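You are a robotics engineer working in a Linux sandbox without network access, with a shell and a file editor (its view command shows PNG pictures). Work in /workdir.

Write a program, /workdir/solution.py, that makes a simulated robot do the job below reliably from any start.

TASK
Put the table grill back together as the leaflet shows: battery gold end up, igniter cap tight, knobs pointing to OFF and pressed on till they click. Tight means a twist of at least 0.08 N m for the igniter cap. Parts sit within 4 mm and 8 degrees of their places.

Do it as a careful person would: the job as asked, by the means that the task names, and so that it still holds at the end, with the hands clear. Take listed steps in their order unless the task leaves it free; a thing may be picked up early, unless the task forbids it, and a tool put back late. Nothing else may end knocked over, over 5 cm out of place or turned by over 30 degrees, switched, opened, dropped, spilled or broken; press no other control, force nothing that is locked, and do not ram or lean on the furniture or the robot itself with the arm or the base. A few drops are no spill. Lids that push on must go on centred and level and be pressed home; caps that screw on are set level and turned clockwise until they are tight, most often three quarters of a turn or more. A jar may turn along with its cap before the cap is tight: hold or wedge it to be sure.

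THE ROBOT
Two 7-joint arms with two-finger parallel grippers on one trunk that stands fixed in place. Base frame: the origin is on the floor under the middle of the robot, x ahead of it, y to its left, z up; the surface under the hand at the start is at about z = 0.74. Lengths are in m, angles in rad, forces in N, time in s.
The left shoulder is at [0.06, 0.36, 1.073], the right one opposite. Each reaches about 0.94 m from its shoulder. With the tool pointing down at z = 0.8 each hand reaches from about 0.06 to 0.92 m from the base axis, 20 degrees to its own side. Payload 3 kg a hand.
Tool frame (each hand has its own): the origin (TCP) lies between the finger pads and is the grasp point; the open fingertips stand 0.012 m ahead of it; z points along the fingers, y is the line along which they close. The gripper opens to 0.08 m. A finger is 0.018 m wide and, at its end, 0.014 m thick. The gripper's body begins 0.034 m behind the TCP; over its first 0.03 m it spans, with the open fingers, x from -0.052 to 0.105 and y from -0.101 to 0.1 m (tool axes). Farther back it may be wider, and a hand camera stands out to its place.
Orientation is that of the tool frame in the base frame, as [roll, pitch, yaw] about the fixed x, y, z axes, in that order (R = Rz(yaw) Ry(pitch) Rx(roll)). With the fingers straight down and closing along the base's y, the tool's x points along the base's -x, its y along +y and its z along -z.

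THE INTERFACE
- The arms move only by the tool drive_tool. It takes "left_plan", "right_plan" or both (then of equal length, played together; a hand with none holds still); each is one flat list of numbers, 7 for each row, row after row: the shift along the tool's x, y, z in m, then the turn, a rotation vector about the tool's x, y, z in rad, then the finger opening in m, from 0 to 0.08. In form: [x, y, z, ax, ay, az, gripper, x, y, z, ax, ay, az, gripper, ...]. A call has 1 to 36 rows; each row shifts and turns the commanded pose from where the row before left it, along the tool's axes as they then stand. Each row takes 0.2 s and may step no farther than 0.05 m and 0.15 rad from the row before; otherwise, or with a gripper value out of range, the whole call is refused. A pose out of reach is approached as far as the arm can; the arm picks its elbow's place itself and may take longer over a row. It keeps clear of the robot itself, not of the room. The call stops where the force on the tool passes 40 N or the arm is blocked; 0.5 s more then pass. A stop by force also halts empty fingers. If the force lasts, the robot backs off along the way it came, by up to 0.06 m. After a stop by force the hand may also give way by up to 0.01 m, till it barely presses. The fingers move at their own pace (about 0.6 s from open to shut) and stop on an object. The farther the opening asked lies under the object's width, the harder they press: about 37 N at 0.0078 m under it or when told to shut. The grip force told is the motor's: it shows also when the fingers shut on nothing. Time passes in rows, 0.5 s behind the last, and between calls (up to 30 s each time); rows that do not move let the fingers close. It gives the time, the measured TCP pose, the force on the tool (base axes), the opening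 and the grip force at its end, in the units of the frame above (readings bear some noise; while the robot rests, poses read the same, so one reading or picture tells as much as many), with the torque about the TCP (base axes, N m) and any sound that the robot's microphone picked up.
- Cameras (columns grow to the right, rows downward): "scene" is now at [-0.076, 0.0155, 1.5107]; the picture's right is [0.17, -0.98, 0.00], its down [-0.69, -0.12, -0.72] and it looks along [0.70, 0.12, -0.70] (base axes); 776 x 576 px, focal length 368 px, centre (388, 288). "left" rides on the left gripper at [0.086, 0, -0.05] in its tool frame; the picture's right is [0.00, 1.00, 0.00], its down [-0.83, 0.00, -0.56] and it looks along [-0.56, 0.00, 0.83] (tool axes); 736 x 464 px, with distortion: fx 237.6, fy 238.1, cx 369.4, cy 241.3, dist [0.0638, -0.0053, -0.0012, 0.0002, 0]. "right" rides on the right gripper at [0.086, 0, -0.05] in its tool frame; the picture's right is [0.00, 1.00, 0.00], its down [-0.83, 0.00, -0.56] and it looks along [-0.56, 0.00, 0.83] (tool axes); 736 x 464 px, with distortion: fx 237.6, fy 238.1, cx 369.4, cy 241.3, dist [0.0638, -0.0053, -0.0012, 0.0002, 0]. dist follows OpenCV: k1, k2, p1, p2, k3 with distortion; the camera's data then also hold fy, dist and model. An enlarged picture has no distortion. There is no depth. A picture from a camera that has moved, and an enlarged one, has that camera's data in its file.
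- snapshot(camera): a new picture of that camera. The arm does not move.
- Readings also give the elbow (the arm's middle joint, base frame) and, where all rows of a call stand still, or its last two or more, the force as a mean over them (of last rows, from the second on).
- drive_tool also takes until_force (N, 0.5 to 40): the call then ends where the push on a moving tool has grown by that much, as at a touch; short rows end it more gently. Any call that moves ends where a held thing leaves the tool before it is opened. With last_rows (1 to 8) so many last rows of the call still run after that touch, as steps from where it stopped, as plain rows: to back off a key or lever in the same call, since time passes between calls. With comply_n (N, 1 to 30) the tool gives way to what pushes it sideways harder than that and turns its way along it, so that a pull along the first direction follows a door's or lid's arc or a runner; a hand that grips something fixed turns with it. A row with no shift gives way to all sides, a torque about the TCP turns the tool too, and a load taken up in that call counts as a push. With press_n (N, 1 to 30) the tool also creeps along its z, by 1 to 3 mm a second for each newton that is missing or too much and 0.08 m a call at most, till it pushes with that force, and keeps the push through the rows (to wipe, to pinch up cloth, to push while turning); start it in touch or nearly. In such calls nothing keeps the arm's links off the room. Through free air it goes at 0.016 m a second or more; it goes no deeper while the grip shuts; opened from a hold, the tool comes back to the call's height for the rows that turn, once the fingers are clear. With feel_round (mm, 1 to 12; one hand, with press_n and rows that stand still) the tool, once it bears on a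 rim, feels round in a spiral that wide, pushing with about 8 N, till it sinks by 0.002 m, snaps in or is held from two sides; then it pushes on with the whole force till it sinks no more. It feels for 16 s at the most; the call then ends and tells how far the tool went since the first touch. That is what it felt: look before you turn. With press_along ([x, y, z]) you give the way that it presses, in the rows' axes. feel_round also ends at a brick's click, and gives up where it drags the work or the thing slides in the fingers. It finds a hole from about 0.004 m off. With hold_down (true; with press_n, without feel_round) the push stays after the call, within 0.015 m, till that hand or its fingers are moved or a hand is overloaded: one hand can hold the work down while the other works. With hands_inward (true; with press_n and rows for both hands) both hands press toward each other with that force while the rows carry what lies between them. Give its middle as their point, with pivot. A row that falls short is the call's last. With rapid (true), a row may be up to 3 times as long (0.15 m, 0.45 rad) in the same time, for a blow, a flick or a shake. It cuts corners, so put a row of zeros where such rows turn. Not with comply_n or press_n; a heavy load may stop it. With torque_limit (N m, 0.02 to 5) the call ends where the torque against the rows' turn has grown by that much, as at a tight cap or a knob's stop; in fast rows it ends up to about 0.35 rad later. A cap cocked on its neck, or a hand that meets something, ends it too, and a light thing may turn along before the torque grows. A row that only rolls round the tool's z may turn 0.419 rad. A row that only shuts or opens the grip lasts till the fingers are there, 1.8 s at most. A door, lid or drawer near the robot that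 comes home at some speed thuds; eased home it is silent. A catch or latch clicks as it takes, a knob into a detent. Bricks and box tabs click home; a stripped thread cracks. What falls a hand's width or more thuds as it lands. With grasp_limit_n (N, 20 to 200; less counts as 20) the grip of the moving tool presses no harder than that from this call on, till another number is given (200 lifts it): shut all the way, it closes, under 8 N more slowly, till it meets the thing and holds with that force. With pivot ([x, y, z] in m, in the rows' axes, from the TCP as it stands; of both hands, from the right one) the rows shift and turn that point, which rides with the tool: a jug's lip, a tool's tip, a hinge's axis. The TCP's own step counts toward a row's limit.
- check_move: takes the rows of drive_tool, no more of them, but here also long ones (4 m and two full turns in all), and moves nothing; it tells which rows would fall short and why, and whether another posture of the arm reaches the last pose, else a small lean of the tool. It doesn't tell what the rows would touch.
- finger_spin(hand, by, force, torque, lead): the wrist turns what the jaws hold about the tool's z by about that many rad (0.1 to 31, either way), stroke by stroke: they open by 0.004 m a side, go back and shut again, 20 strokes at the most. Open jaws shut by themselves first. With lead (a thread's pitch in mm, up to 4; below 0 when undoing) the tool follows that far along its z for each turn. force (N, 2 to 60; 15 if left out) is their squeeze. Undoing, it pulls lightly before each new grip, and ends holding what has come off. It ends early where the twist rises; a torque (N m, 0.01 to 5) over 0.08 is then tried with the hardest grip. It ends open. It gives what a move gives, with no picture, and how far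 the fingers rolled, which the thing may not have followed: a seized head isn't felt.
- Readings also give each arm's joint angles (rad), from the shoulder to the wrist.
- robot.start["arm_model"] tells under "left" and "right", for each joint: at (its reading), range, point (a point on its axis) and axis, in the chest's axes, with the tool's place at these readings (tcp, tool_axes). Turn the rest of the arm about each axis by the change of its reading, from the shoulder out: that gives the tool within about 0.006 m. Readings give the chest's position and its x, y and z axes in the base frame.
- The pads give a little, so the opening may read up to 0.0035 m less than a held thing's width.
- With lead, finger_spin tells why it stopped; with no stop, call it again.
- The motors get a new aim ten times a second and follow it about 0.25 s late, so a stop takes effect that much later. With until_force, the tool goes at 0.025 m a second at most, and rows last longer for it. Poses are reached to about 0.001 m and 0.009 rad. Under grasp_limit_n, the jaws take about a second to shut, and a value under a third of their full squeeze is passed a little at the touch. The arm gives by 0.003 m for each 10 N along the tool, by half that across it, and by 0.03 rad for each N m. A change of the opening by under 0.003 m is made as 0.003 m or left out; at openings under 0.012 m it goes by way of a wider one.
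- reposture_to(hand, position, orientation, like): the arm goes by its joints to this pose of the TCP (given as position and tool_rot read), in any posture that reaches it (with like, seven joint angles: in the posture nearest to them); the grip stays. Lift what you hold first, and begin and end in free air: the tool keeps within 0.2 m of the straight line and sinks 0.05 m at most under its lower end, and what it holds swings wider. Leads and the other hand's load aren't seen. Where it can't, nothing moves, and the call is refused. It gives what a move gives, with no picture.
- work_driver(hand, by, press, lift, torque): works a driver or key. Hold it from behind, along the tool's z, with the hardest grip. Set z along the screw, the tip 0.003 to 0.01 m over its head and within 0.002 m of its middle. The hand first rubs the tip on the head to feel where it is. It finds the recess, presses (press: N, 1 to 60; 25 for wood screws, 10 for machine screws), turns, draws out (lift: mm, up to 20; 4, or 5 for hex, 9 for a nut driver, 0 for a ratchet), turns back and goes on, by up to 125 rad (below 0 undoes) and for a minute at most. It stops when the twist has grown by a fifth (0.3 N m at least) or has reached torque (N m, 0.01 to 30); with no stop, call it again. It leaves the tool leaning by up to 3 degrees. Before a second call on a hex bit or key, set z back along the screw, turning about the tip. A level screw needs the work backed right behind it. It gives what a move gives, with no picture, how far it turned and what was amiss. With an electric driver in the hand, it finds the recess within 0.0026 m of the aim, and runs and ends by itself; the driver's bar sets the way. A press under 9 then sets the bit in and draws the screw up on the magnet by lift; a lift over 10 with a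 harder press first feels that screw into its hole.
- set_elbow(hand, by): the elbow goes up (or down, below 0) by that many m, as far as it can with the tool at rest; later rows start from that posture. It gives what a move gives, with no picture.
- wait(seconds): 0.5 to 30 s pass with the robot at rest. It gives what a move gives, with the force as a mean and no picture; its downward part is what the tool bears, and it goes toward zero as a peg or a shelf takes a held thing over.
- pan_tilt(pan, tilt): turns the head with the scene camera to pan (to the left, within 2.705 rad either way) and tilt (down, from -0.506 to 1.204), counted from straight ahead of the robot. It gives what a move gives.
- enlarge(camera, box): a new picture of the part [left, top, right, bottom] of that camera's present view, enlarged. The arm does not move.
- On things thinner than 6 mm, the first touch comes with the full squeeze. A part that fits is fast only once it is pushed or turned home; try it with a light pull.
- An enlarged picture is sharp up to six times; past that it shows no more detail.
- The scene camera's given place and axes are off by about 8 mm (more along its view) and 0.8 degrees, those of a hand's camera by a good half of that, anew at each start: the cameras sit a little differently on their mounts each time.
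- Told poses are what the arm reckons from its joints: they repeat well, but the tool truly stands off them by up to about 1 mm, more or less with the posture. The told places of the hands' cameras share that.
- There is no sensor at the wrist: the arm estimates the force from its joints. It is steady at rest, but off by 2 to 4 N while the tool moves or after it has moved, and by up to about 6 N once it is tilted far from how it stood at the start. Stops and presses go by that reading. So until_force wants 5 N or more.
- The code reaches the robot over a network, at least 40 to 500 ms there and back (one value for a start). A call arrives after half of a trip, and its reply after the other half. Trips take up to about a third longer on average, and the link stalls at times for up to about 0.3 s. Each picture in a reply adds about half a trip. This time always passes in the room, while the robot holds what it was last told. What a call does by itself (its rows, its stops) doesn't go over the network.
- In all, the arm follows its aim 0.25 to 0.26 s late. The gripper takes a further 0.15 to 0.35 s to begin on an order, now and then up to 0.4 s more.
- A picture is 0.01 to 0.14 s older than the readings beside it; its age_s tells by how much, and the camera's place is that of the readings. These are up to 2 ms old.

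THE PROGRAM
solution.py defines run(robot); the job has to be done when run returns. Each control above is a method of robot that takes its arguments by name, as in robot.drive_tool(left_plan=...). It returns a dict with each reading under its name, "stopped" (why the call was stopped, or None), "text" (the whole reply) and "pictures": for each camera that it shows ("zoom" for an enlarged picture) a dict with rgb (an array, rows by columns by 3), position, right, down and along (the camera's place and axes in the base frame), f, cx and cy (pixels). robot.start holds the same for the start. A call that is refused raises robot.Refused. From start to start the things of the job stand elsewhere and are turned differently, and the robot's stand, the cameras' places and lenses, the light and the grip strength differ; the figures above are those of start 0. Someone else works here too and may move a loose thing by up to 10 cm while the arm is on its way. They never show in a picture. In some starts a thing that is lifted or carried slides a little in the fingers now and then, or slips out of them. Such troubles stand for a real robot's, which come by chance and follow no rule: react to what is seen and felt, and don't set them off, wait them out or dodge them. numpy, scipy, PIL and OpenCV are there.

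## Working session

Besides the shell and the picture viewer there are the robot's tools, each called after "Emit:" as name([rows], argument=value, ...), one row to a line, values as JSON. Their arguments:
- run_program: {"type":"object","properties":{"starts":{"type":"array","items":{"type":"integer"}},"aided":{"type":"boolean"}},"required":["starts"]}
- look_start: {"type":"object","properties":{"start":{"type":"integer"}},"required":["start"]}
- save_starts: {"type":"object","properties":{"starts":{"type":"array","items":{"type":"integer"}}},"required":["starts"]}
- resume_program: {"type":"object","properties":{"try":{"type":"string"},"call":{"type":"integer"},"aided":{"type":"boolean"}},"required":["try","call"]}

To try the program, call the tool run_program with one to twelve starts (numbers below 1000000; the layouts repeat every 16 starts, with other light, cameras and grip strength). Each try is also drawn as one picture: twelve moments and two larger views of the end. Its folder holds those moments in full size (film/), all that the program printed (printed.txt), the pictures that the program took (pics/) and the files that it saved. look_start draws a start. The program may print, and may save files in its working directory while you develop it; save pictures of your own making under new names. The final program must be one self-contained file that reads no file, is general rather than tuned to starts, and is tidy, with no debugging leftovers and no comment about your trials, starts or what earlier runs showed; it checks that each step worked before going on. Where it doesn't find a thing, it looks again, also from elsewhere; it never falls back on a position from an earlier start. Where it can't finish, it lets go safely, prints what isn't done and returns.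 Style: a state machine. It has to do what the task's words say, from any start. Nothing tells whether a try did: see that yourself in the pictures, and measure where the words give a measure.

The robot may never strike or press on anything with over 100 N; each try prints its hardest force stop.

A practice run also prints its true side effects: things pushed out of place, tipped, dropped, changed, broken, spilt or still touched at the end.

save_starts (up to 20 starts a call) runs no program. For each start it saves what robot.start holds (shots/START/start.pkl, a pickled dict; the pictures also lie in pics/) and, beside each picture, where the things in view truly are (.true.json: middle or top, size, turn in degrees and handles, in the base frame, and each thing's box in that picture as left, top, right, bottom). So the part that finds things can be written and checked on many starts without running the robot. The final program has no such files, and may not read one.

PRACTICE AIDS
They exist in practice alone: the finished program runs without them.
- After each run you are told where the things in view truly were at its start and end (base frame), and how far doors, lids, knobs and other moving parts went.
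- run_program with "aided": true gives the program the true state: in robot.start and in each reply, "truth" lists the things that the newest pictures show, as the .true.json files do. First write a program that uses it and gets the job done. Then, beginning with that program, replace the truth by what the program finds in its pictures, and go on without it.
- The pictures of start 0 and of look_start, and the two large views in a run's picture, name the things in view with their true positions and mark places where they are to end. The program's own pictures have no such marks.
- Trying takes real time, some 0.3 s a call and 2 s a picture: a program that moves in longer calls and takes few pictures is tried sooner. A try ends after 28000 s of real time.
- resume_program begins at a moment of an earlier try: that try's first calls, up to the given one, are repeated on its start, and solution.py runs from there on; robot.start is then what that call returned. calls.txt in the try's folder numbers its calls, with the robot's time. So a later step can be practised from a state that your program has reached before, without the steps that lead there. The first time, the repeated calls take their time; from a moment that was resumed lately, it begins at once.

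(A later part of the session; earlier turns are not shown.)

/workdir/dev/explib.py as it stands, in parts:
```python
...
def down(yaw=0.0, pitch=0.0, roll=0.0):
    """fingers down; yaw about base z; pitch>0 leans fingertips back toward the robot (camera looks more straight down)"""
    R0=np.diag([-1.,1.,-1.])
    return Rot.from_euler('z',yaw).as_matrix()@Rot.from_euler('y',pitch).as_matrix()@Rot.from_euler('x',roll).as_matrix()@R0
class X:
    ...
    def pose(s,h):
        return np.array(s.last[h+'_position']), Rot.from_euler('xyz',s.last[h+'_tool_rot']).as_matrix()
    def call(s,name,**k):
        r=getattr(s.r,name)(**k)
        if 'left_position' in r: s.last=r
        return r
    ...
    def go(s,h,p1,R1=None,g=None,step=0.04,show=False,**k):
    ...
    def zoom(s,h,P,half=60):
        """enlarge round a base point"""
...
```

Emit:
run_program(starts=[0])

```text
start 0: the program ran to its end; ended at 6 s after 10 calls; force stops 0; side effects: none; picture: runs/003_start0/film.png
truly, at the start (base frame, m): table grill middle [0.749, 0.182, 0.788], turned -85.0 degrees; grease cup middle [0.914, -0.157, 0.751], turned -71.0 degrees; burner tube middle [0.612, 0.481, 0.75], turned -87.0 degrees; briquette tray middle [0.814, 0.496, 0.746], turned -74.0 degrees; cooking grate middle [0.627, 0.375, 0.757], turned -95.0 degrees; ceramic briquette middle [0.601, -0.051, 0.752], turned -91.0 degrees; ceramic briquette middle [0.576, 0.077, 0.752], turned -79.0 degrees; ceramic briquette middle [0.738, 0.001, 0.752], turned -84.0 degrees; ceramic briquette middle [0.812, -0.026, 0.752], turned -52.0 degrees; burner tube middle [0.627, 0.536, 0.75], turned -86.0 degrees; briquette tray middle [0.73, 0.621, 0.746], turned -64.0 degrees; cooking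 grate middle [0.857, 0.379, 0.757], turned -85.0 degrees; ceramic briquette middle [0.671, -0.016, 0.752], turned -91.0 degrees; ceramic briquette middle [0.682, -0.113, 0.752], turned -83.0 degrees; ceramic briquette middle [0.751, -0.09, 0.752], turned -76.0 degrees; ceramic briquette middle [0.809, -0.123, 0.752], turned -91.0 degrees
truly, at the end (base frame, m): table grill middle [0.749, 0.182, 0.788], turned -85.0 degrees; grease cup middle [0.914, -0.157, 0.751], turned -71.0 degrees; burner tube middle [0.612, 0.481, 0.75], turned -87.0 degrees; briquette tray middle [0.814, 0.496, 0.746], turned -74.0 degrees; cooking grate middle [0.627, 0.375, 0.757], turned -95.0 degrees; ceramic briquette middle [0.601, -0.051, 0.752], turned -91.0 degrees; ceramic briquette middle [0.576, 0.077, 0.752], turned -79.0 degrees; ceramic briquette middle [0.738, 0.001, 0.752], turned -84.0 degrees; ceramic briquette middle [0.812, -0.026, 0.752], turned -52.0 degrees; burner tube middle [0.627, 0.536, 0.75], turned -86.0 degrees; briquette tray middle [0.73, 0.621, 0.746], turned -64.0 degrees; cooking grate middle [0.857, 0.379, 0.757], turned -85.0 degrees; ceramic briquette middle [0.671, -0.016, 0.752], turned -91.0 degrees; ceramic briquette middle [0.682, -0.113, 0.752], turned -83.0 degrees; ceramic briquette middle [0.751, -0.09, 0.752], turned -76.0 degrees; ceramic briquette middle [0.809, -0.123, 0.752], turned -91.0 degrees
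pper_force: 0.2
left_joint angles: [0.049, -0.143, 0.061, 2.229, 0.01, 1.056, 0.105]
left_elbow: [0.0961, 0.353, 1.3981]
right_position: [0.5494, -0.3, 1.0497]
right_tool_rot: [3.14, 0.002, -3.14]
right_force: [0.5, 1.6, 0.9]
right_torque: [-0.2, 0.12, -0.02]
right_gripper_width: 0.08
right_gripper_force: 0.0
right_joint angles: [0.161, -0.14, -0.038, 2.288, -0.003, 0.99, 0.124]
right_elbow: [0.0981, -0.357, 1.3969]
right joints allow a turn about the tool's z of: [1.92, -3.84]
chest position: [0.0001, 0.0003, 1.073]
chest axes: [[1.0, 0.0, -0.0001], [0.0, 1.0, -0.0002], [0.0001, 0.0002, 1.0]]
head pan, tilt: [0.175, 0.773]
go left [0.7888 0.1855 0.98  ] err [-12.7478   5.2138   4.3   ] [ -0.1121 -17.068   -8.2159] F [0.9, -0.7, -1.2] w 0.08 None []
time: 3.8
left_position: [0.7761, 0.1907, 0.9843]
left_tool_rot: [-3.14, -0.283, -3.063]
left_force: [0.9, -0.7, -1.2]
left_torque: [0.18, 0.05, -0.09]
left_gripper_width: 0.08
left_gripper_force: 0.0
left_joint angles: [0.176, 1.079, 0.096, 0.559, 0.002, 1.775, 0.312]
left_elbow: [0.371, 0.2972, 1.1501]
left hand out of reach, approached as far as the arm can: row 7 (row 7: the arm is stretched; short by 0.015 m and 0.017 rad)
right_position: [0.5497, -0.3004, 1.0501]
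right_tool_rot: [3.142, 0.0, -3.141]
right_force: [-1.2, 1.5, 1.8]
right_torque: [-0.12, -0.07, -0.02]
right_gripper_width: 0.08
right_gripper_force: 0.2
right_joint angles: [0.161, -0.138, -0.038, 2.285, -0.007, 0.993, 0.127]
right_elbow: [0.0981, -0.357, 1.3969]
left joints allow a turn about the tool's z of: [4.014, -1.745]
chest position: [0.0002, -0.0, 1.073]
chest axes: [[1.0, -0.0001, -0.0002], [0.0001, 1.0, 0.0], [0.0002, 0.0, 1.0]]
head pan, tilt: [0.175, 0.773]
taken dict_keys(['stopped', 'text', 'taken', 'pictures'])
{'position': array([0.7098, 0.1868, 1.0572]), 'right': array([-0.0788,  0.9968, -0.0002]), 'down': array([0.9484, 0.0751, 0.3082]), 'along': array([ 0.3073,  0.0241, -0.9513]), 'f': 237.6, 'cx': 369.4, 'cy': 241.3, 'fy': 238.1, 'dist': array([ 0.0638, -0.0053, -0.0012,  0.0002,  0.    ]), 'model': 'radial', 'age_s': 0.041}
1.87 times; it has an f, cx and cy of its own
{'position': array([0.7097, 0.1869, 1.0573]), 'right': array([-0.0788,  0.9968, -0.0001]), 'down': array([0.9483, 0.0751, 0.3083]), 'along': array([ 0.3074,  0.0242, -0.9513]), 'f': 445.0, 'cx': 378.9, 'cy': 298.0, 'age_s': 0.044} (461, 736, 3)
go left [0.7841 0.1248 0.98  ] err [0.6848 0.557  0.9   ] [1.311  2.1263 5.8708] F [0.4, -1.2, -0.8] w 0.08 None []
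```

```bash
cd /workdir; head -c 1200 runs/003_start0/printed.txt; ls runs/003_start0/pics; cat runs/003_start0/calls.txt
```

```text
/workdir/runs/003_start0 ['.link', 'solution.py', 'printed.txt', 'pics'] True
go right [ 0.55 -0.3   1.05] err [-0.6  0.  -0.3] [ 1.5942 -1.9987  1.5942] F [0.5, 1.6, 0.9] w 0.08 None []
time: 1.6
left_position: [0.5564, 0.3043, 1.073]
left_tool_rot: [-3.142, 0.0, 3.142]
left_force: [0.2, 0.5, -0.7]
left_torque: [0.09, 0.0, -0.06]
left_gripper_width: 0.08
left_gripper_force: 0.2
left_joint angles: [0.049, -0.143, 0.061, 2.229, 0.01, 1.056, 0.105]
left_elbow: [0.0961, 0.353, 1.3981]
right_position: [0.5494, -0.3, 1.0497]
right_tool_rot: [3.14, 0.002, -3.14]
right_force: [0.5, 1.6, 0.9]
right_torque: [-0.2, 0.12, -0.02]
right_gripper_width: 0.08
right_gripper_force: 0.0
right_joint angles: [0.161, -0.14, -0.038, 2.288, -0.003, 0.99, 0.124]
right_elbow: [0.0981, -0.357, 1.3969]
right joints allow a turn about the tool's z of: [1.92, -3.84]
chest position: [0.0001, 0.0003, 1.073]
chest axes: [[1.0, 0.0, -0.0001], [0.0, 1.0, -0.0002], [0.0001, 0.0002, 1.0]]
head pan, tilt: [0.175, 0.773]
go left [0.7888 0.1855 0.98  ] err [-12.7478   5.2138   4.3   ] [ -0.1121 -17.068   -8.2159] F [0.9, -0.7, -1.2] w 0.08 None []
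time: 3.8
left_position: [0.7761, 0.1907, 0.9843]
left_tool_rot: [-3.14, -000_left.json
000_left.png
000_right.json
000_right.png
000_scene.json
000_scene.png
003_left.json
003_left.png
004_zoom.json
004_zoom.png
005_zoom.json
005_zoom.png
006_zoom.json
006_zoom.png
007_zoom.json
007_zoom.png
008_zoom.json
008_zoom.png
011_left.json
011_left.png
1 1.6 s drive_tool
2 3.8 s drive_tool
3 3.8 s snapshot
4 3.9 s enlarge
5 4.0 s enlarge
6 4.0 s enlarge
7 4.1 s enlarge
8 4.2 s enlarge
9 6.0 s drive_tool
10 6.1 s snapshot
```

View /workdir/runs/003_start0/pics/002_zoom.png

```text
The path /workdir/runs/003_start0/pics/002_zoom.png does not exist. Please provide a valid path.
```

View /workdir/runs/003_start0/pics/004_zoom.png

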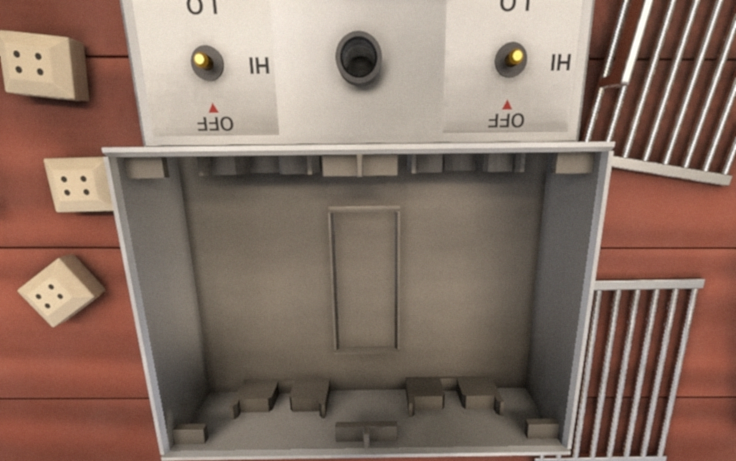

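View /workdir/runs/003_start0/pics/005_zoom.png

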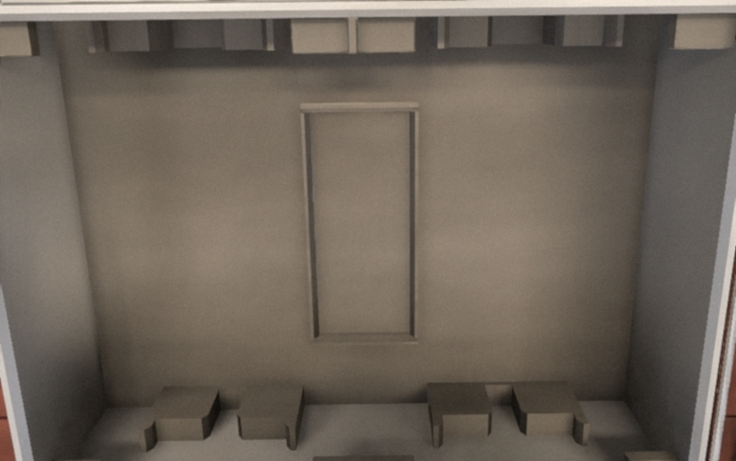

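```bash
cd /workdir; python3 -c "
import cv2,numpy as np
a=[cv2.imread(f'runs/003_start0/pics/{n}.png') for n in ('006_zoom','007_zoom','008_zoom','011_left')]
a=[cv2.resize(i,(736,464)) for i in a]
cv2.imwrite('pics/t.png',np.vstack([np.hstack(a[:2]),np.hstack(a[2:])]))"
```

```text
(no output)
```

View /workdir/pics/t.png

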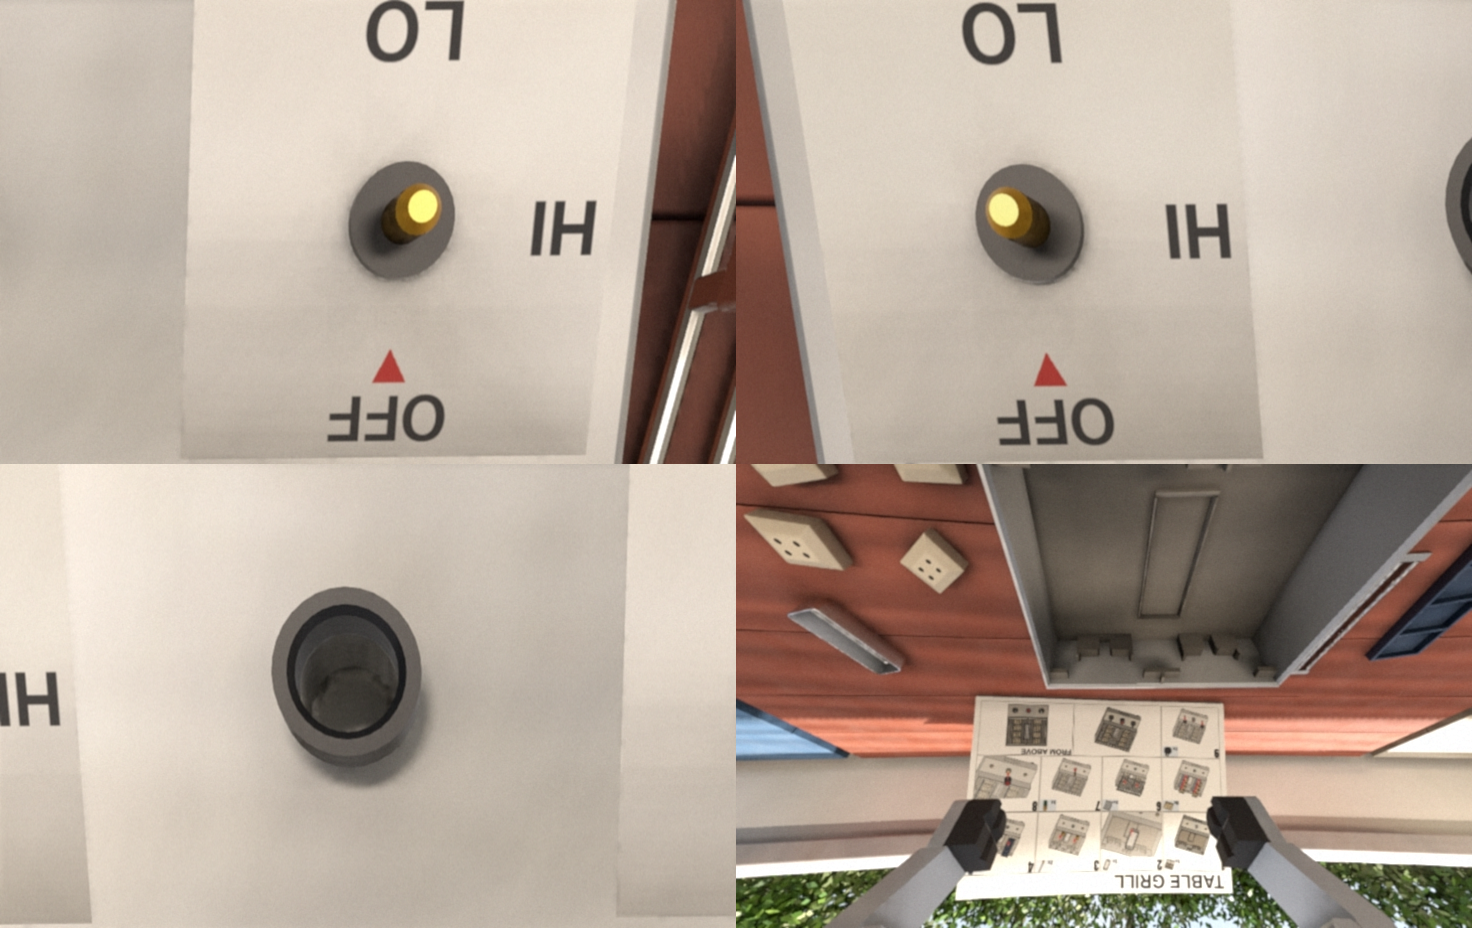

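```bash
cd /workdir; cat > dev/e2.py <<'EOF'
def run(robot):
    x=X(robot)
    G=np.array([0.749,0.182,0.74]); yaw=math.radians(5)
    Rg=Rot.from_euler('z',yaw).as_matrix()
    def g(a,b,c): return G+Rg@np.array([a,b,c])
    x.go('right',[0.5,-0.35,1.05],down())
    x.go('left',g(0.03,-0.06,0.24),down(yaw,-0.35))
    for v in (255,325,395):
        for u in (290,370,450):
            robot.enlarge(camera='left',box=[u-62,v-39+10,u+62,v+39+10])
    # grill from several sides
    for p,R in [(g(-0.05,0,0.2),down(yaw,0.0)),(g(-0.08,0.0,0.16),down(yaw,-0.3)),(g(0.0,0.1,0.2),down(yaw-1.2,0.0)),(g(0.0,-0.05,0.2),down(yaw+0.9,0.0)),
                (g(0.0,0.03,0.2),down(yaw-2.0,0.0)),(g(0.0,0.0,0.2),down(yaw-3.0,0.0)),(g(-0.03,0.0,0.17),down(yaw-3.14,-0.2))]:
        p0,R0=x.pose('left')
        x.go('left',p,R)
        x.call('snapshot',camera='left')
        x.zoom('left',g(0.03,0,0.06),200)
        x.zoom('left',g(0.11,0.055,0.06),80)
        x.zoom('left',g(-0.03,0.055,0.06),80)
        x.zoom('left',g(-0.085,0.035,0.06),100)
EOF
sed -i 's/x.go(.left.,p,R)/x.go("left",p,R)/' dev/e2.py
python3 - <<'EOF'
s=open('/workdir/dev/e2.py').read()
s=s.replace("(g(0.0,0.03,0.2),down(yaw-2.0,0.0))","(g(0.0,0.0,0.2),down(yaw-0.6,0.0)),(g(0.0,0.03,0.2),down(yaw-2.0,0.0))")
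open('/workdir/dev/e2.py','w').write(s)
EOF
cat dev/explib.py dev/e2.py > solution.py
```

```text
(no output)
```

Emit:
run_program(starts=[0])

```text
start 0: the program ran to its end; ended at 25 s after 59 calls; force stops 0; side effects: none; picture: runs/004_start0/film.png
truly, at the start (base frame, m): table grill middle [0.749, 0.182, 0.788], turned -85.0 degrees; grease cup middle [0.914, -0.157, 0.751], turned -71.0 degrees; burner tube middle [0.612, 0.481, 0.75], turned -87.0 degrees; briquette tray middle [0.814, 0.496, 0.746], turned -74.0 degrees; cooking grate middle [0.627, 0.375, 0.757], turned -95.0 degrees; ceramic briquette middle [0.601, -0.051, 0.752], turned -91.0 degrees; ceramic briquette middle [0.576, 0.077, 0.752], turned -79.0 degrees; ceramic briquette middle [0.738, 0.001, 0.752], turned -84.0 degrees; ceramic briquette middle [0.812, -0.026, 0.752], turned -52.0 degrees; burner tube middle [0.627, 0.536, 0.75], turned -86.0 degrees; briquette tray middle [0.73, 0.621, 0.746], turned -64.0 degrees; cooking grate middle [0.857, 0.379, 0.757], turned -85.0 degrees; ceramic briquette middle [0.671, -0.016, 0.752], turned -91.0 degrees; ceramic briquette middle [0.682, -0.113, 0.752], turned -83.0 degrees; ceramic briquette middle [0.751, -0.09, 0.752], turned -76.0 degrees; ceramic briquette middle [0.809, -0.123, 0.752], turned -91.0 degrees
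truly, at the end (base frame, m): table grill middle [0.749, 0.182, 0.788], turned -85.0 degrees; grease cup middle [0.914, -0.157, 0.751], turned -71.0 degrees; burner tube middle [0.612, 0.481, 0.75], turned -87.0 degrees; briquette tray middle [0.814, 0.496, 0.746], turned -74.0 degrees; cooking grate middle [0.627, 0.375, 0.757], turned -95.0 degrees; ceramic briquette middle [0.601, -0.051, 0.752], turned -91.0 degrees; ceramic briquette middle [0.576, 0.077, 0.752], turned -79.0 degrees; ceramic briquette middle [0.738, 0.001, 0.752], turned -84.0 degrees; ceramic briquette middle [0.812, -0.026, 0.752], turned -52.0 degrees; burner tube middle [0.627, 0.536, 0.75], turned -86.0 degrees; briquette tray middle [0.73, 0.621, 0.746], turned -64.0 degrees; cooking grate middle [0.857, 0.379, 0.757], turned -85.0 degrees; ceramic briquette middle [0.671, -0.016, 0.752], turned -91.0 degrees; ceramic briquette middle [0.682, -0.113, 0.752], turned -83.0 degrees; ceramic briquette middle [0.751, -0.09, 0.752], turned -76.0 degrees; ceramic briquette middle [0.809, -0.123, 0.752], turned -91.0 degrees
go right [ 0.5  -0.35  1.05] err [-0.5  0.1  0. ] [ 3.5921 -2.0011 -0.5891] F [0.6, 2.7, 0.2] w 0.08 None []
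go left [0.7841 0.1248 0.98  ] err [-0.7152  0.057   0.9   ] [ 3.1084  3.2772 -2.447 ] F [1.5, -1.0, 0.0] w 0.08 None []
go left [0.6992 0.1776 0.94  ] err [ 0.4097 -0.4422 -0.9   ] [-4.7854 -9.4539  0.301 ] F [1.4, -0.1, -0.9] w 0.08 None []
go left [0.6693 0.175  0.9   ] err [ 0.2956 -0.5275  0.6   ] [-0.832   4.9457  3.2068] F [0.1, -0.2, -1.4] w 0.08 None []
go left [0.7403 0.2816 0.94  ] err [-0.8844 -0.1195 -0.5   ] [ 2.9117  5.4248 -5.8501] F [0.5, -1.2, 1.0] w 0.08 None []
go left [0.7534 0.1322 0.94  ] err [1.1422 0.8097 0.2   ] [-4.2188  0.8593  7.3294] F [1.0, 0.3, -0.1] w 0.08 None []
go left [0.749 0.182 0.94 ] err [ 0.5 -0.7  0.2] [ 2.1393 -3.5115 -5.8555] F [-0.1, -0.3, -0.9] w 0.08 None []
go left [0.7464 0.2119 0.94  ] err [-0.1853 -0.0858 -0.    ] [5.9151 1.7085 0.1499] F [0.8, -1.0, -1.4] w 0.08 None []
go left [0.749 0.182 0.94 ] err [ 0.1 -0.3  0.6] [-3.0409 -2.7677  3.1373] F [0.9, 0.3, -0.7] w 0.08 None []
go left [0.7191 0.1794 0.91  ] err [-0.1142 -0.2853  0.1   ] [-0.4908 -1.0471 -1.7417] F [0.5, 0.7, 1.3] w 0.08 None []
```

```bash
cd /workdir; cat > dev/mont.py <<'EOF'
import sys,cv2,numpy as np,glob
# usage: mont.py out cols scale [rot] files...
out=sys.argv[1]; cols=int(sys.argv[2]); sc=float(sys.argv[3]); fs=sys.argv[4:]
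rot=False
if fs[0]=='rot': rot=True; fs=fs[1:]
W,H=int(736*sc),int(464*sc)
a=[]
for f in fs:
    i=cv2.imread(f)
    s=min(W/i.shape[1],H/i.shape[0]); i=cv2.resize(i,None,fx=s,fy=s,interpolation=cv2.INTER_AREA)
    if rot: i=np.ascontiguousarray(i[::-1,::-1])
    c=np.zeros((H,W,3),np.uint8); c[:min(H,i.shape[0]),:min(W,i.shape[1])]=i[:H,:W]
    cv2.putText(c,f.split('/')[-1][:-4],(3,14),0,0.5,(0,255,255),1); a.append(c)
while len(a)%cols: a.append(np.zeros((H,W,3),np.uint8))
cv2.imwrite(out,np.vstack([np.hstack(a[i:i+cols]) for i in range(0,len(a),cols)]))
EOF
ls runs/004_start0/pics | grep png | tr '\n' ' '; python3 dev/mont.py pics/t.png 3 0.85 rot $(ls runs/004_start0/pics/*zoom.png | head -9 | tac)
```

```text
000_left.png 000_right.png 000_scene.png 003_zoom.png 004_zoom.png 005_zoom.png 006_zoom.png 007_zoom.png 008_zoom.png 009_zoom.png 010_zoom.png 011_zoom.png 014_left.png 015_zoom.png 016_zoom.png 017_zoom.png 018_zoom.png 020_left.png 021_zoom.png 022_zoom.png 023_zoom.png 024_zoom.png 026_left.png 027_zoom.png 028_zoom.png 029_zoom.png 030_zoom.png 033_left.png 034_zoom.png 035_zoom.png 036_zoom.png 037_zoom.png 039_left.png 040_zoom.png 041_zoom.png 042_zoom.png 043_zoom.png 046_left.png 047_zoom.png 048_zoom.png 049_zoom.png 050_zoom.png 052_left.png 053_zoom.png 054_zoom.png 055_zoom.png 056_zoom.png 058_left.png 059_zoom.png 060_zoom.png 061_zoom.png 062_zoom.png 
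```

View /workdir/pics/t.png

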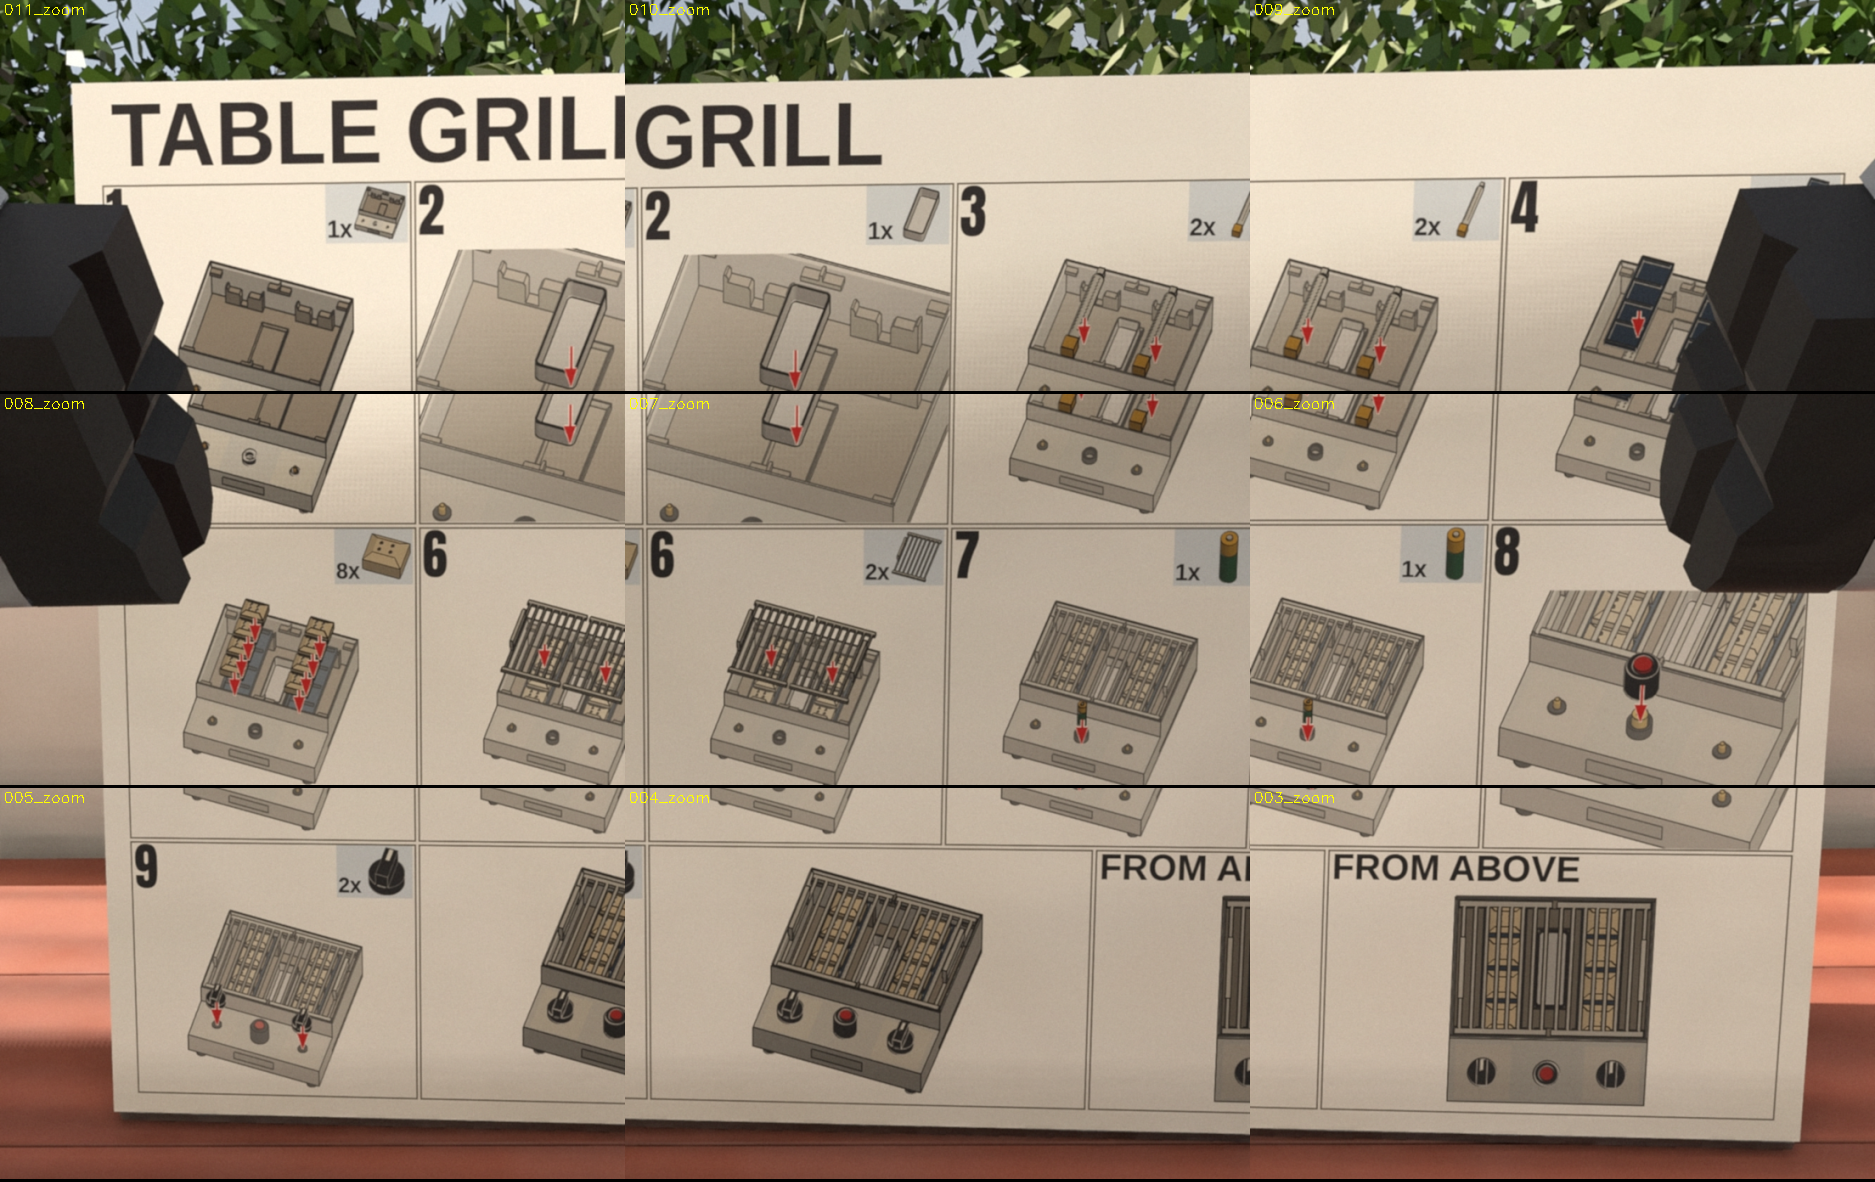

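```bash
cd /workdir; P=runs/004_start0/pics; python3 dev/mont.py pics/t.png 2 1.0 rot $P/021_zoom.png $P/022_zoom.png $P/027_zoom.png $P/034_zoom.png $P/053_zoom.png $P/055_zoom.png
```

```text
(no output)
```

View /workdir/pics/t.png

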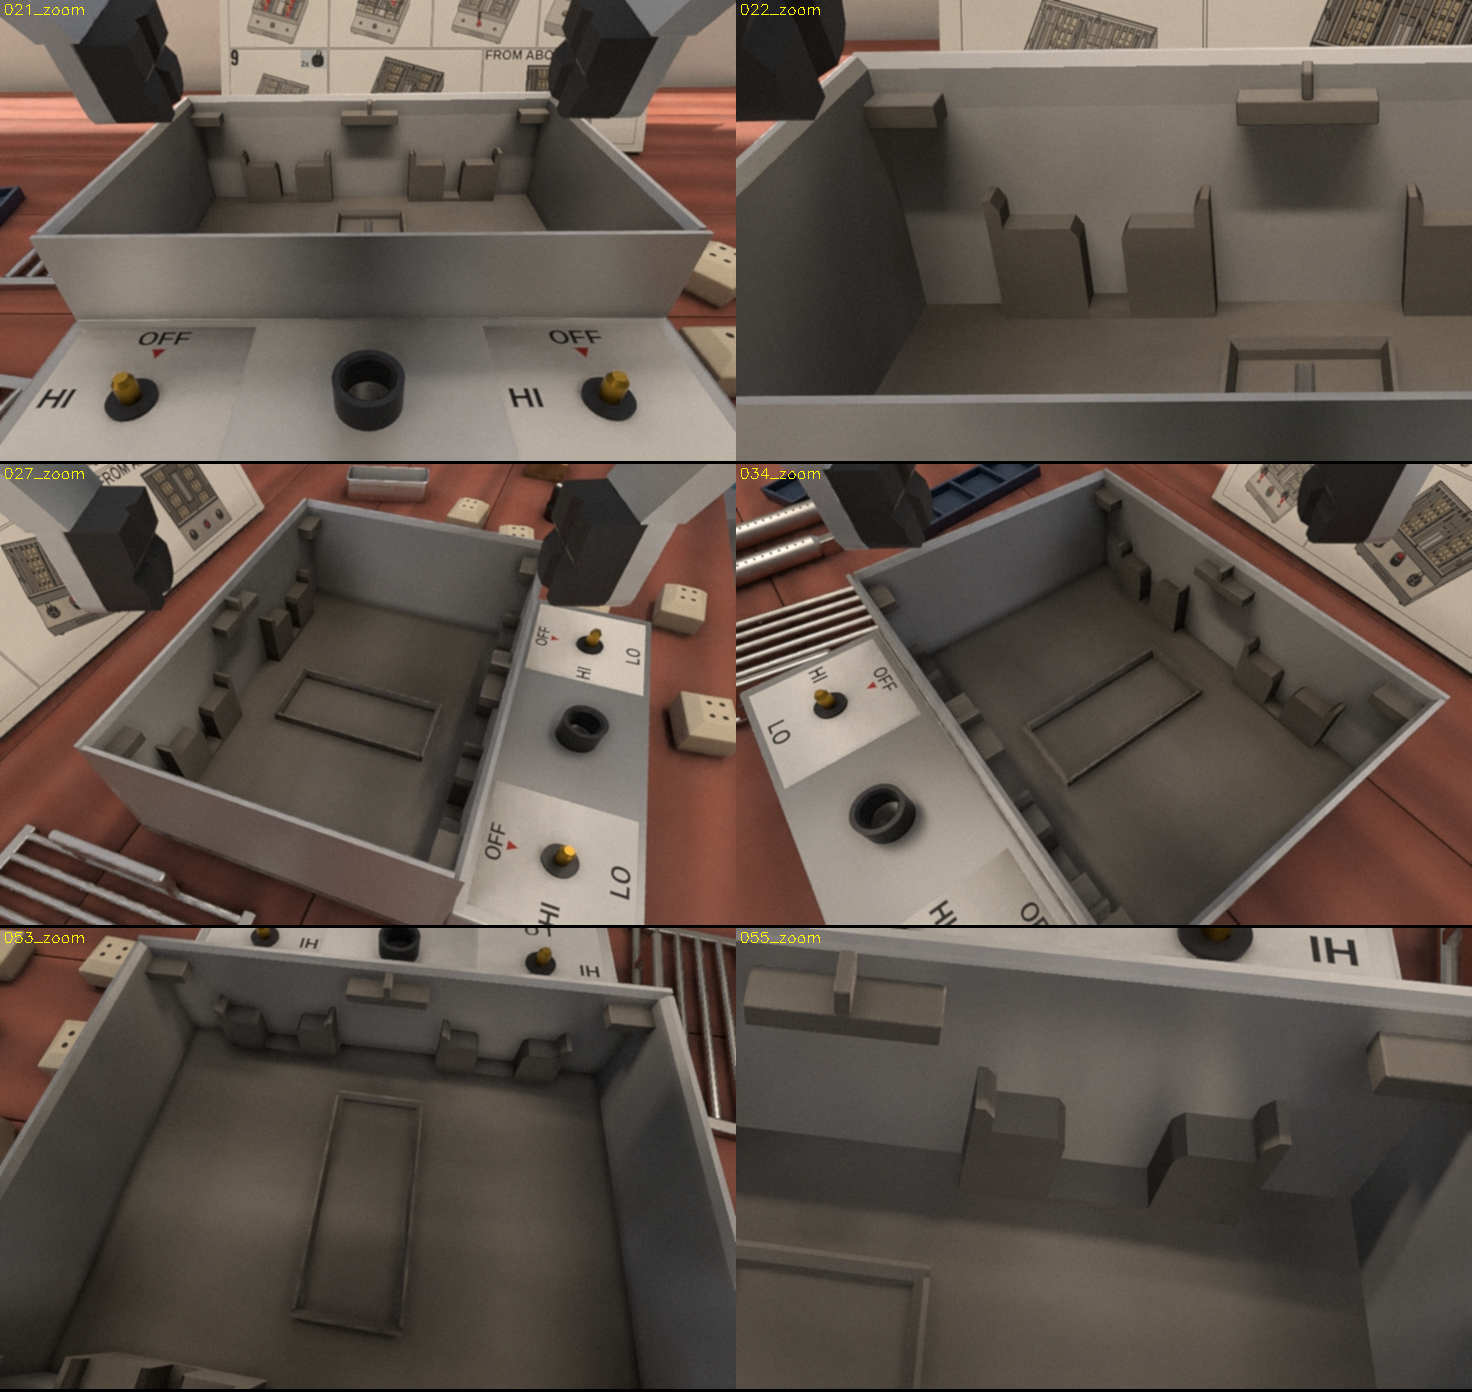

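```bash
cd /workdir; cat > dev/e3.py <<'EOF'
def run(robot):
    x=X(robot)
    x.go('left',[0.55,0.15,1.0],down())
    x.go('right',[0.55,-0.17,1.03],down(math.pi/2,-0.97))
    for yaw,g in ((0,0.08),(-math.pi/2,0.08),(-math.pi/2,0.03),(-math.pi,0.0)):
        x.go('left',[0.55,0.15,1.0],down(yaw),g=g)
        x.go('left',[0.55,0.15,1.0],down(yaw),g=g)
        x.zoom('right',[0.55,0.15,1.04],130)
        x.zoom('right',[0.55,0.15,1.01],62)
    x.go('left',[0.55,0.15,1.0],down(-1.5),g=0.08)
    x.go('left',[0.55,0.4,1.0],down(0))
    x.go('right',[0.55,-0.17,1.03],down())
    def views(h,P,half=90,yaws=(0,1.2,-1.2),h0=0.13):
        P=np.array(P)
        for yaw in yaws:
            R=down(yaw)
            x.go(h,P+[0,0,h0]+R@np.array([0.02,0,0]),R)
            x.zoom(h,P,half)
    views('left',[0.627,0.375,0.757],190)
    views('left',[0.62,0.5,0.75],190)
    views('left',[0.73,0.621,0.746],170)
    x.go('left',[0.55,0.4,1.0],down(0))
    views('right',[0.601,-0.051,0.752],62)
    views('right',[0.655,-0.2,0.752],130)
    views('right',[0.70,-0.28,0.76],130)
    x.go('right',[0.85,-0.157,0.86],down(0.3,-0.3)); x.zoom('right',[0.914,-0.157,0.751],80)
    x.go('right',[0.83,-0.2,0.86],down(1.2)); x.zoom('right',[0.914,-0.157,0.751],100)
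    x.go('right',[0.83,-0.17,0.86],down(2.0)); x.zoom('right',[0.914,-0.157,0.751],100)
EOF
cat dev/explib.py dev/e3.py > solution.py
```

```text
(no output)
```

Emit:
run_program(starts=[0])

```text
start 0: the program ran to its end; ended at 89 s after 64 calls; force stops 0; side effects: none; picture: runs/005_start0/film.png
truly, at the start (base frame, m): table grill middle [0.749, 0.182, 0.788], turned -85.0 degrees; grease cup middle [0.914, -0.157, 0.751], turned -71.0 degrees; burner tube middle [0.612, 0.481, 0.75], turned -87.0 degrees; briquette tray middle [0.814, 0.496, 0.746], turned -74.0 degrees; cooking grate middle [0.627, 0.375, 0.757], turned -95.0 degrees; ceramic briquette middle [0.601, -0.051, 0.752], turned -91.0 degrees; ceramic briquette middle [0.576, 0.077, 0.752], turned -79.0 degrees; ceramic briquette middle [0.738, 0.001, 0.752], turned -84.0 degrees; ceramic briquette middle [0.812, -0.026, 0.752], turned -52.0 degrees; burner tube middle [0.627, 0.536, 0.75], turned -86.0 degrees; briquette tray middle [0.73, 0.621, 0.746], turned -64.0 degrees; cooking grate middle [0.857, 0.379, 0.757], turned -85.0 degrees; ceramic briquette middle [0.671, -0.016, 0.752], turned -91.0 degrees; ceramic briquette middle [0.682, -0.113, 0.752], turned -83.0 degrees; ceramic briquette middle [0.751, -0.09, 0.752], turned -76.0 degrees; ceramic briquette middle [0.809, -0.123, 0.752], turned -91.0 degrees
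truly, at the end (base frame, m): table grill middle [0.749, 0.182, 0.788], turned -85.0 degrees; grease cup middle [0.914, -0.157, 0.751], turned -71.0 degrees; burner tube middle [0.612, 0.481, 0.75], turned -87.0 degrees; briquette tray middle [0.814, 0.496, 0.746], turned -74.0 degrees; cooking grate middle [0.627, 0.375, 0.757], turned -95.0 degrees; ceramic briquette middle [0.601, -0.051, 0.752], turned -91.0 degrees; ceramic briquette middle [0.576, 0.077, 0.752], turned -79.0 degrees; ceramic briquette middle [0.738, 0.001, 0.752], turned -84.0 degrees; ceramic briquette middle [0.812, -0.026, 0.752], turned -52.0 degrees; burner tube middle [0.627, 0.536, 0.75], turned -86.0 degrees; briquette tray middle [0.73, 0.621, 0.746], turned -64.0 degrees; cooking grate middle [0.857, 0.379, 0.757], turned -85.0 degrees; ceramic briquette middle [0.671, -0.016, 0.752], turned -91.0 degrees; ceramic briquette middle [0.682, -0.113, 0.752], turned -83.0 degrees; ceramic briquette middle [0.751, -0.09, 0.752], turned -76.0 degrees; ceramic briquette middle [0.809, -0.123, 0.752], turned -91.0 degrees
, 0.2, -0.7] w 0.0798 None []
go left [0.6198 0.3564 0.887 ] err [ 0.2472 -0.1592  0.9   ] [-0.2129 -0.5531  6.5927] F [0.6, -0.9, 0.1] w 0.0798 None []
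go left [0.6198 0.3936 0.887 ] err [-0.7528  0.3592  0.2   ] [ 3.3723 -0.4051 -4.595 ] F [0.9, 0.0, -0.3] w 0.0798 None []
go left [0.6  0.5  0.88] err [-0.2  0.1  0.3] [-1.5927 -0.0029  3.5927] F [0.6, 0.1, -0.1] w 0.0798 None []
go left [0.6128 0.4814 0.88  ] err [0.4472 0.2408 0.5   ] [-1.3008 -3.3489  0.5927] F [2.6, -0.5, 0.1] w 0.0798 None []
go left [0.6128 0.5186 0.88  ] err [ 0.0472 -0.6408  0.9   ] [ 4.5198  2.1766 -6.5916] F [2.6, -0.8, -1.7] w 0.0798 None []
go left [0.71  0.621 0.876] err [-0.8  0.3 -0.6] [-4.5958  3.9963  1.6018] F [1.0, 0.6, -0.2] w 0.0798 None []
go left [0.7228 0.6024 0.876 ] err [0.6472 1.0408 0.9   ] [ 2.5835 -1.6361  2.5918] F [1.2, -0.2, -1.2] w 0.0798 None []
go left [0.7228 0.6396 0.876 ] err [-0.5528 -0.6408 -1.    ] [ 4.8097  1.4259 -2.5937] F [0.7, -0.4, -1.5] w 0.0798 None []
go left [0.55 0.4  1.  ] err [1.  0.9 0.8] [-6.5911 -2.0052  1.5861] F [0.9, -0.5, 0.1] w 0.0798 None []
go right [ 0.581 -0.051  0.882] err [-1.   0.5 -0.9] [-2.5916  5.0005 -0.4009] F [0.6, 1.4, 1.0] w 0.08 None []
go right [ 0.5938 -0.0696  0.882 ] err [ 1.1472 -0.1592  0.9   ] [ 2.0121 -0.3424  2.5931] F [1.0, 2.6, 0.5] w 0.08 None []
go right [ 0.5938 -0.0324  0.882 ] err [ 0.2472 -0.0408 -0.7   ] [  3.1507  -2.6421 -11.5962] F [-0.1, 1.1, 0.7] w 0.08 None []
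go right [ 0.635 -0.2    0.882] err [0.6 0.7 0.3] [-3.6032  1.981  10.5962] F [-0.2, 1.8, 0.8] w 0.08 None []
go right [ 0.6478 -0.2186  0.882 ] err [-0.1528  0.0408  0.5   ] [-0.5819 -1.4826 -6.4073] F [0.4, 0.3, -0.7] w 0.08 None []
go right [ 0.6478 -0.1814  0.882 ] err [-0.0528 -0.3408  0.3   ] [ 1.3059 -3.3469  2.4073] F [0.7, -0.3, 0.5] w 0.08 None []
go right [ 0.68 -0.28  0.89] err [ 0.2  0.6 -0.3] [-0.6116  4.9977  7.5941] F [1.6, 0.8, -0.5] w 0.08 None []
go right [ 0.6928 -0.2986  0.89  ] err [ 0.0472 -0.9592  0.5   ] [ 0.5826  1.4823 -7.4073] F [-0.2, 1.6, 0.8] w 0.08 None []
go right [ 0.6928 -0.2614  0.89  ] err [0.1472 0.8592 0.7   ] [-4.0956 -3.2807 -7.5887] F [2.7, 0.5, -0.7] w 0.08 None []
go right [ 0.85  -0.157  0.86 ] err [-0.8 -0.7  0.9] [-0.8472 -2.3656 12.1205] F [1.0, 1.8, -0.4] w 0.08 None []
go right [ 0.83 -0.2   0.86] err [-0.7  0.7 -1.4] [ 5.763   3.7504 -4.3961] F [0.8, 0.6, -2.9] w 0.08 None []
go right [ 0.83 -0.17  0.86] err [0.6 0.  0.4] [-2.8971 -0.8789  0.592 ] F [1.2, -0.3, 1.6] w 0.08 None []
```

```bash
cd /workdir; P=runs/005_start0/pics; ls $P | grep zoom.png | tr '\n' ' '; python3 dev/mont.py pics/t.png 2 1.0 rot $(ls $P/*zoom.png | head -8 | sed -n '1p;2p;3p;4p;6p;8p');  python3 dev/mont.py pics/t2.png 3 0.8 rot $(ls $P/*zoom.png | tail -n +9 | sed -n '1,6p;8p;11p;13p;14p;16p;17p;19p;20p;21p'); grep -v "None" runs/005_start0/printed.txt
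```

```text
006_zoom.png 007_zoom.png 011_zoom.png 012_zoom.png 015_zoom.png 016_zoom.png 020_zoom.png 021_zoom.png 027_zoom.png 030_zoom.png 032_zoom.png 035_zoom.png 037_zoom.png 040_zoom.png 042_zoom.png 044_zoom.png 047_zoom.png 050_zoom.png 053_zoom.png 055_zoom.png 058_zoom.png 060_zoom.png 063_zoom.png 065_zoom.png 067_zoom.png 070_zoom.png 073_zoom.png 075_zoom.png 077_zoom.png 
```

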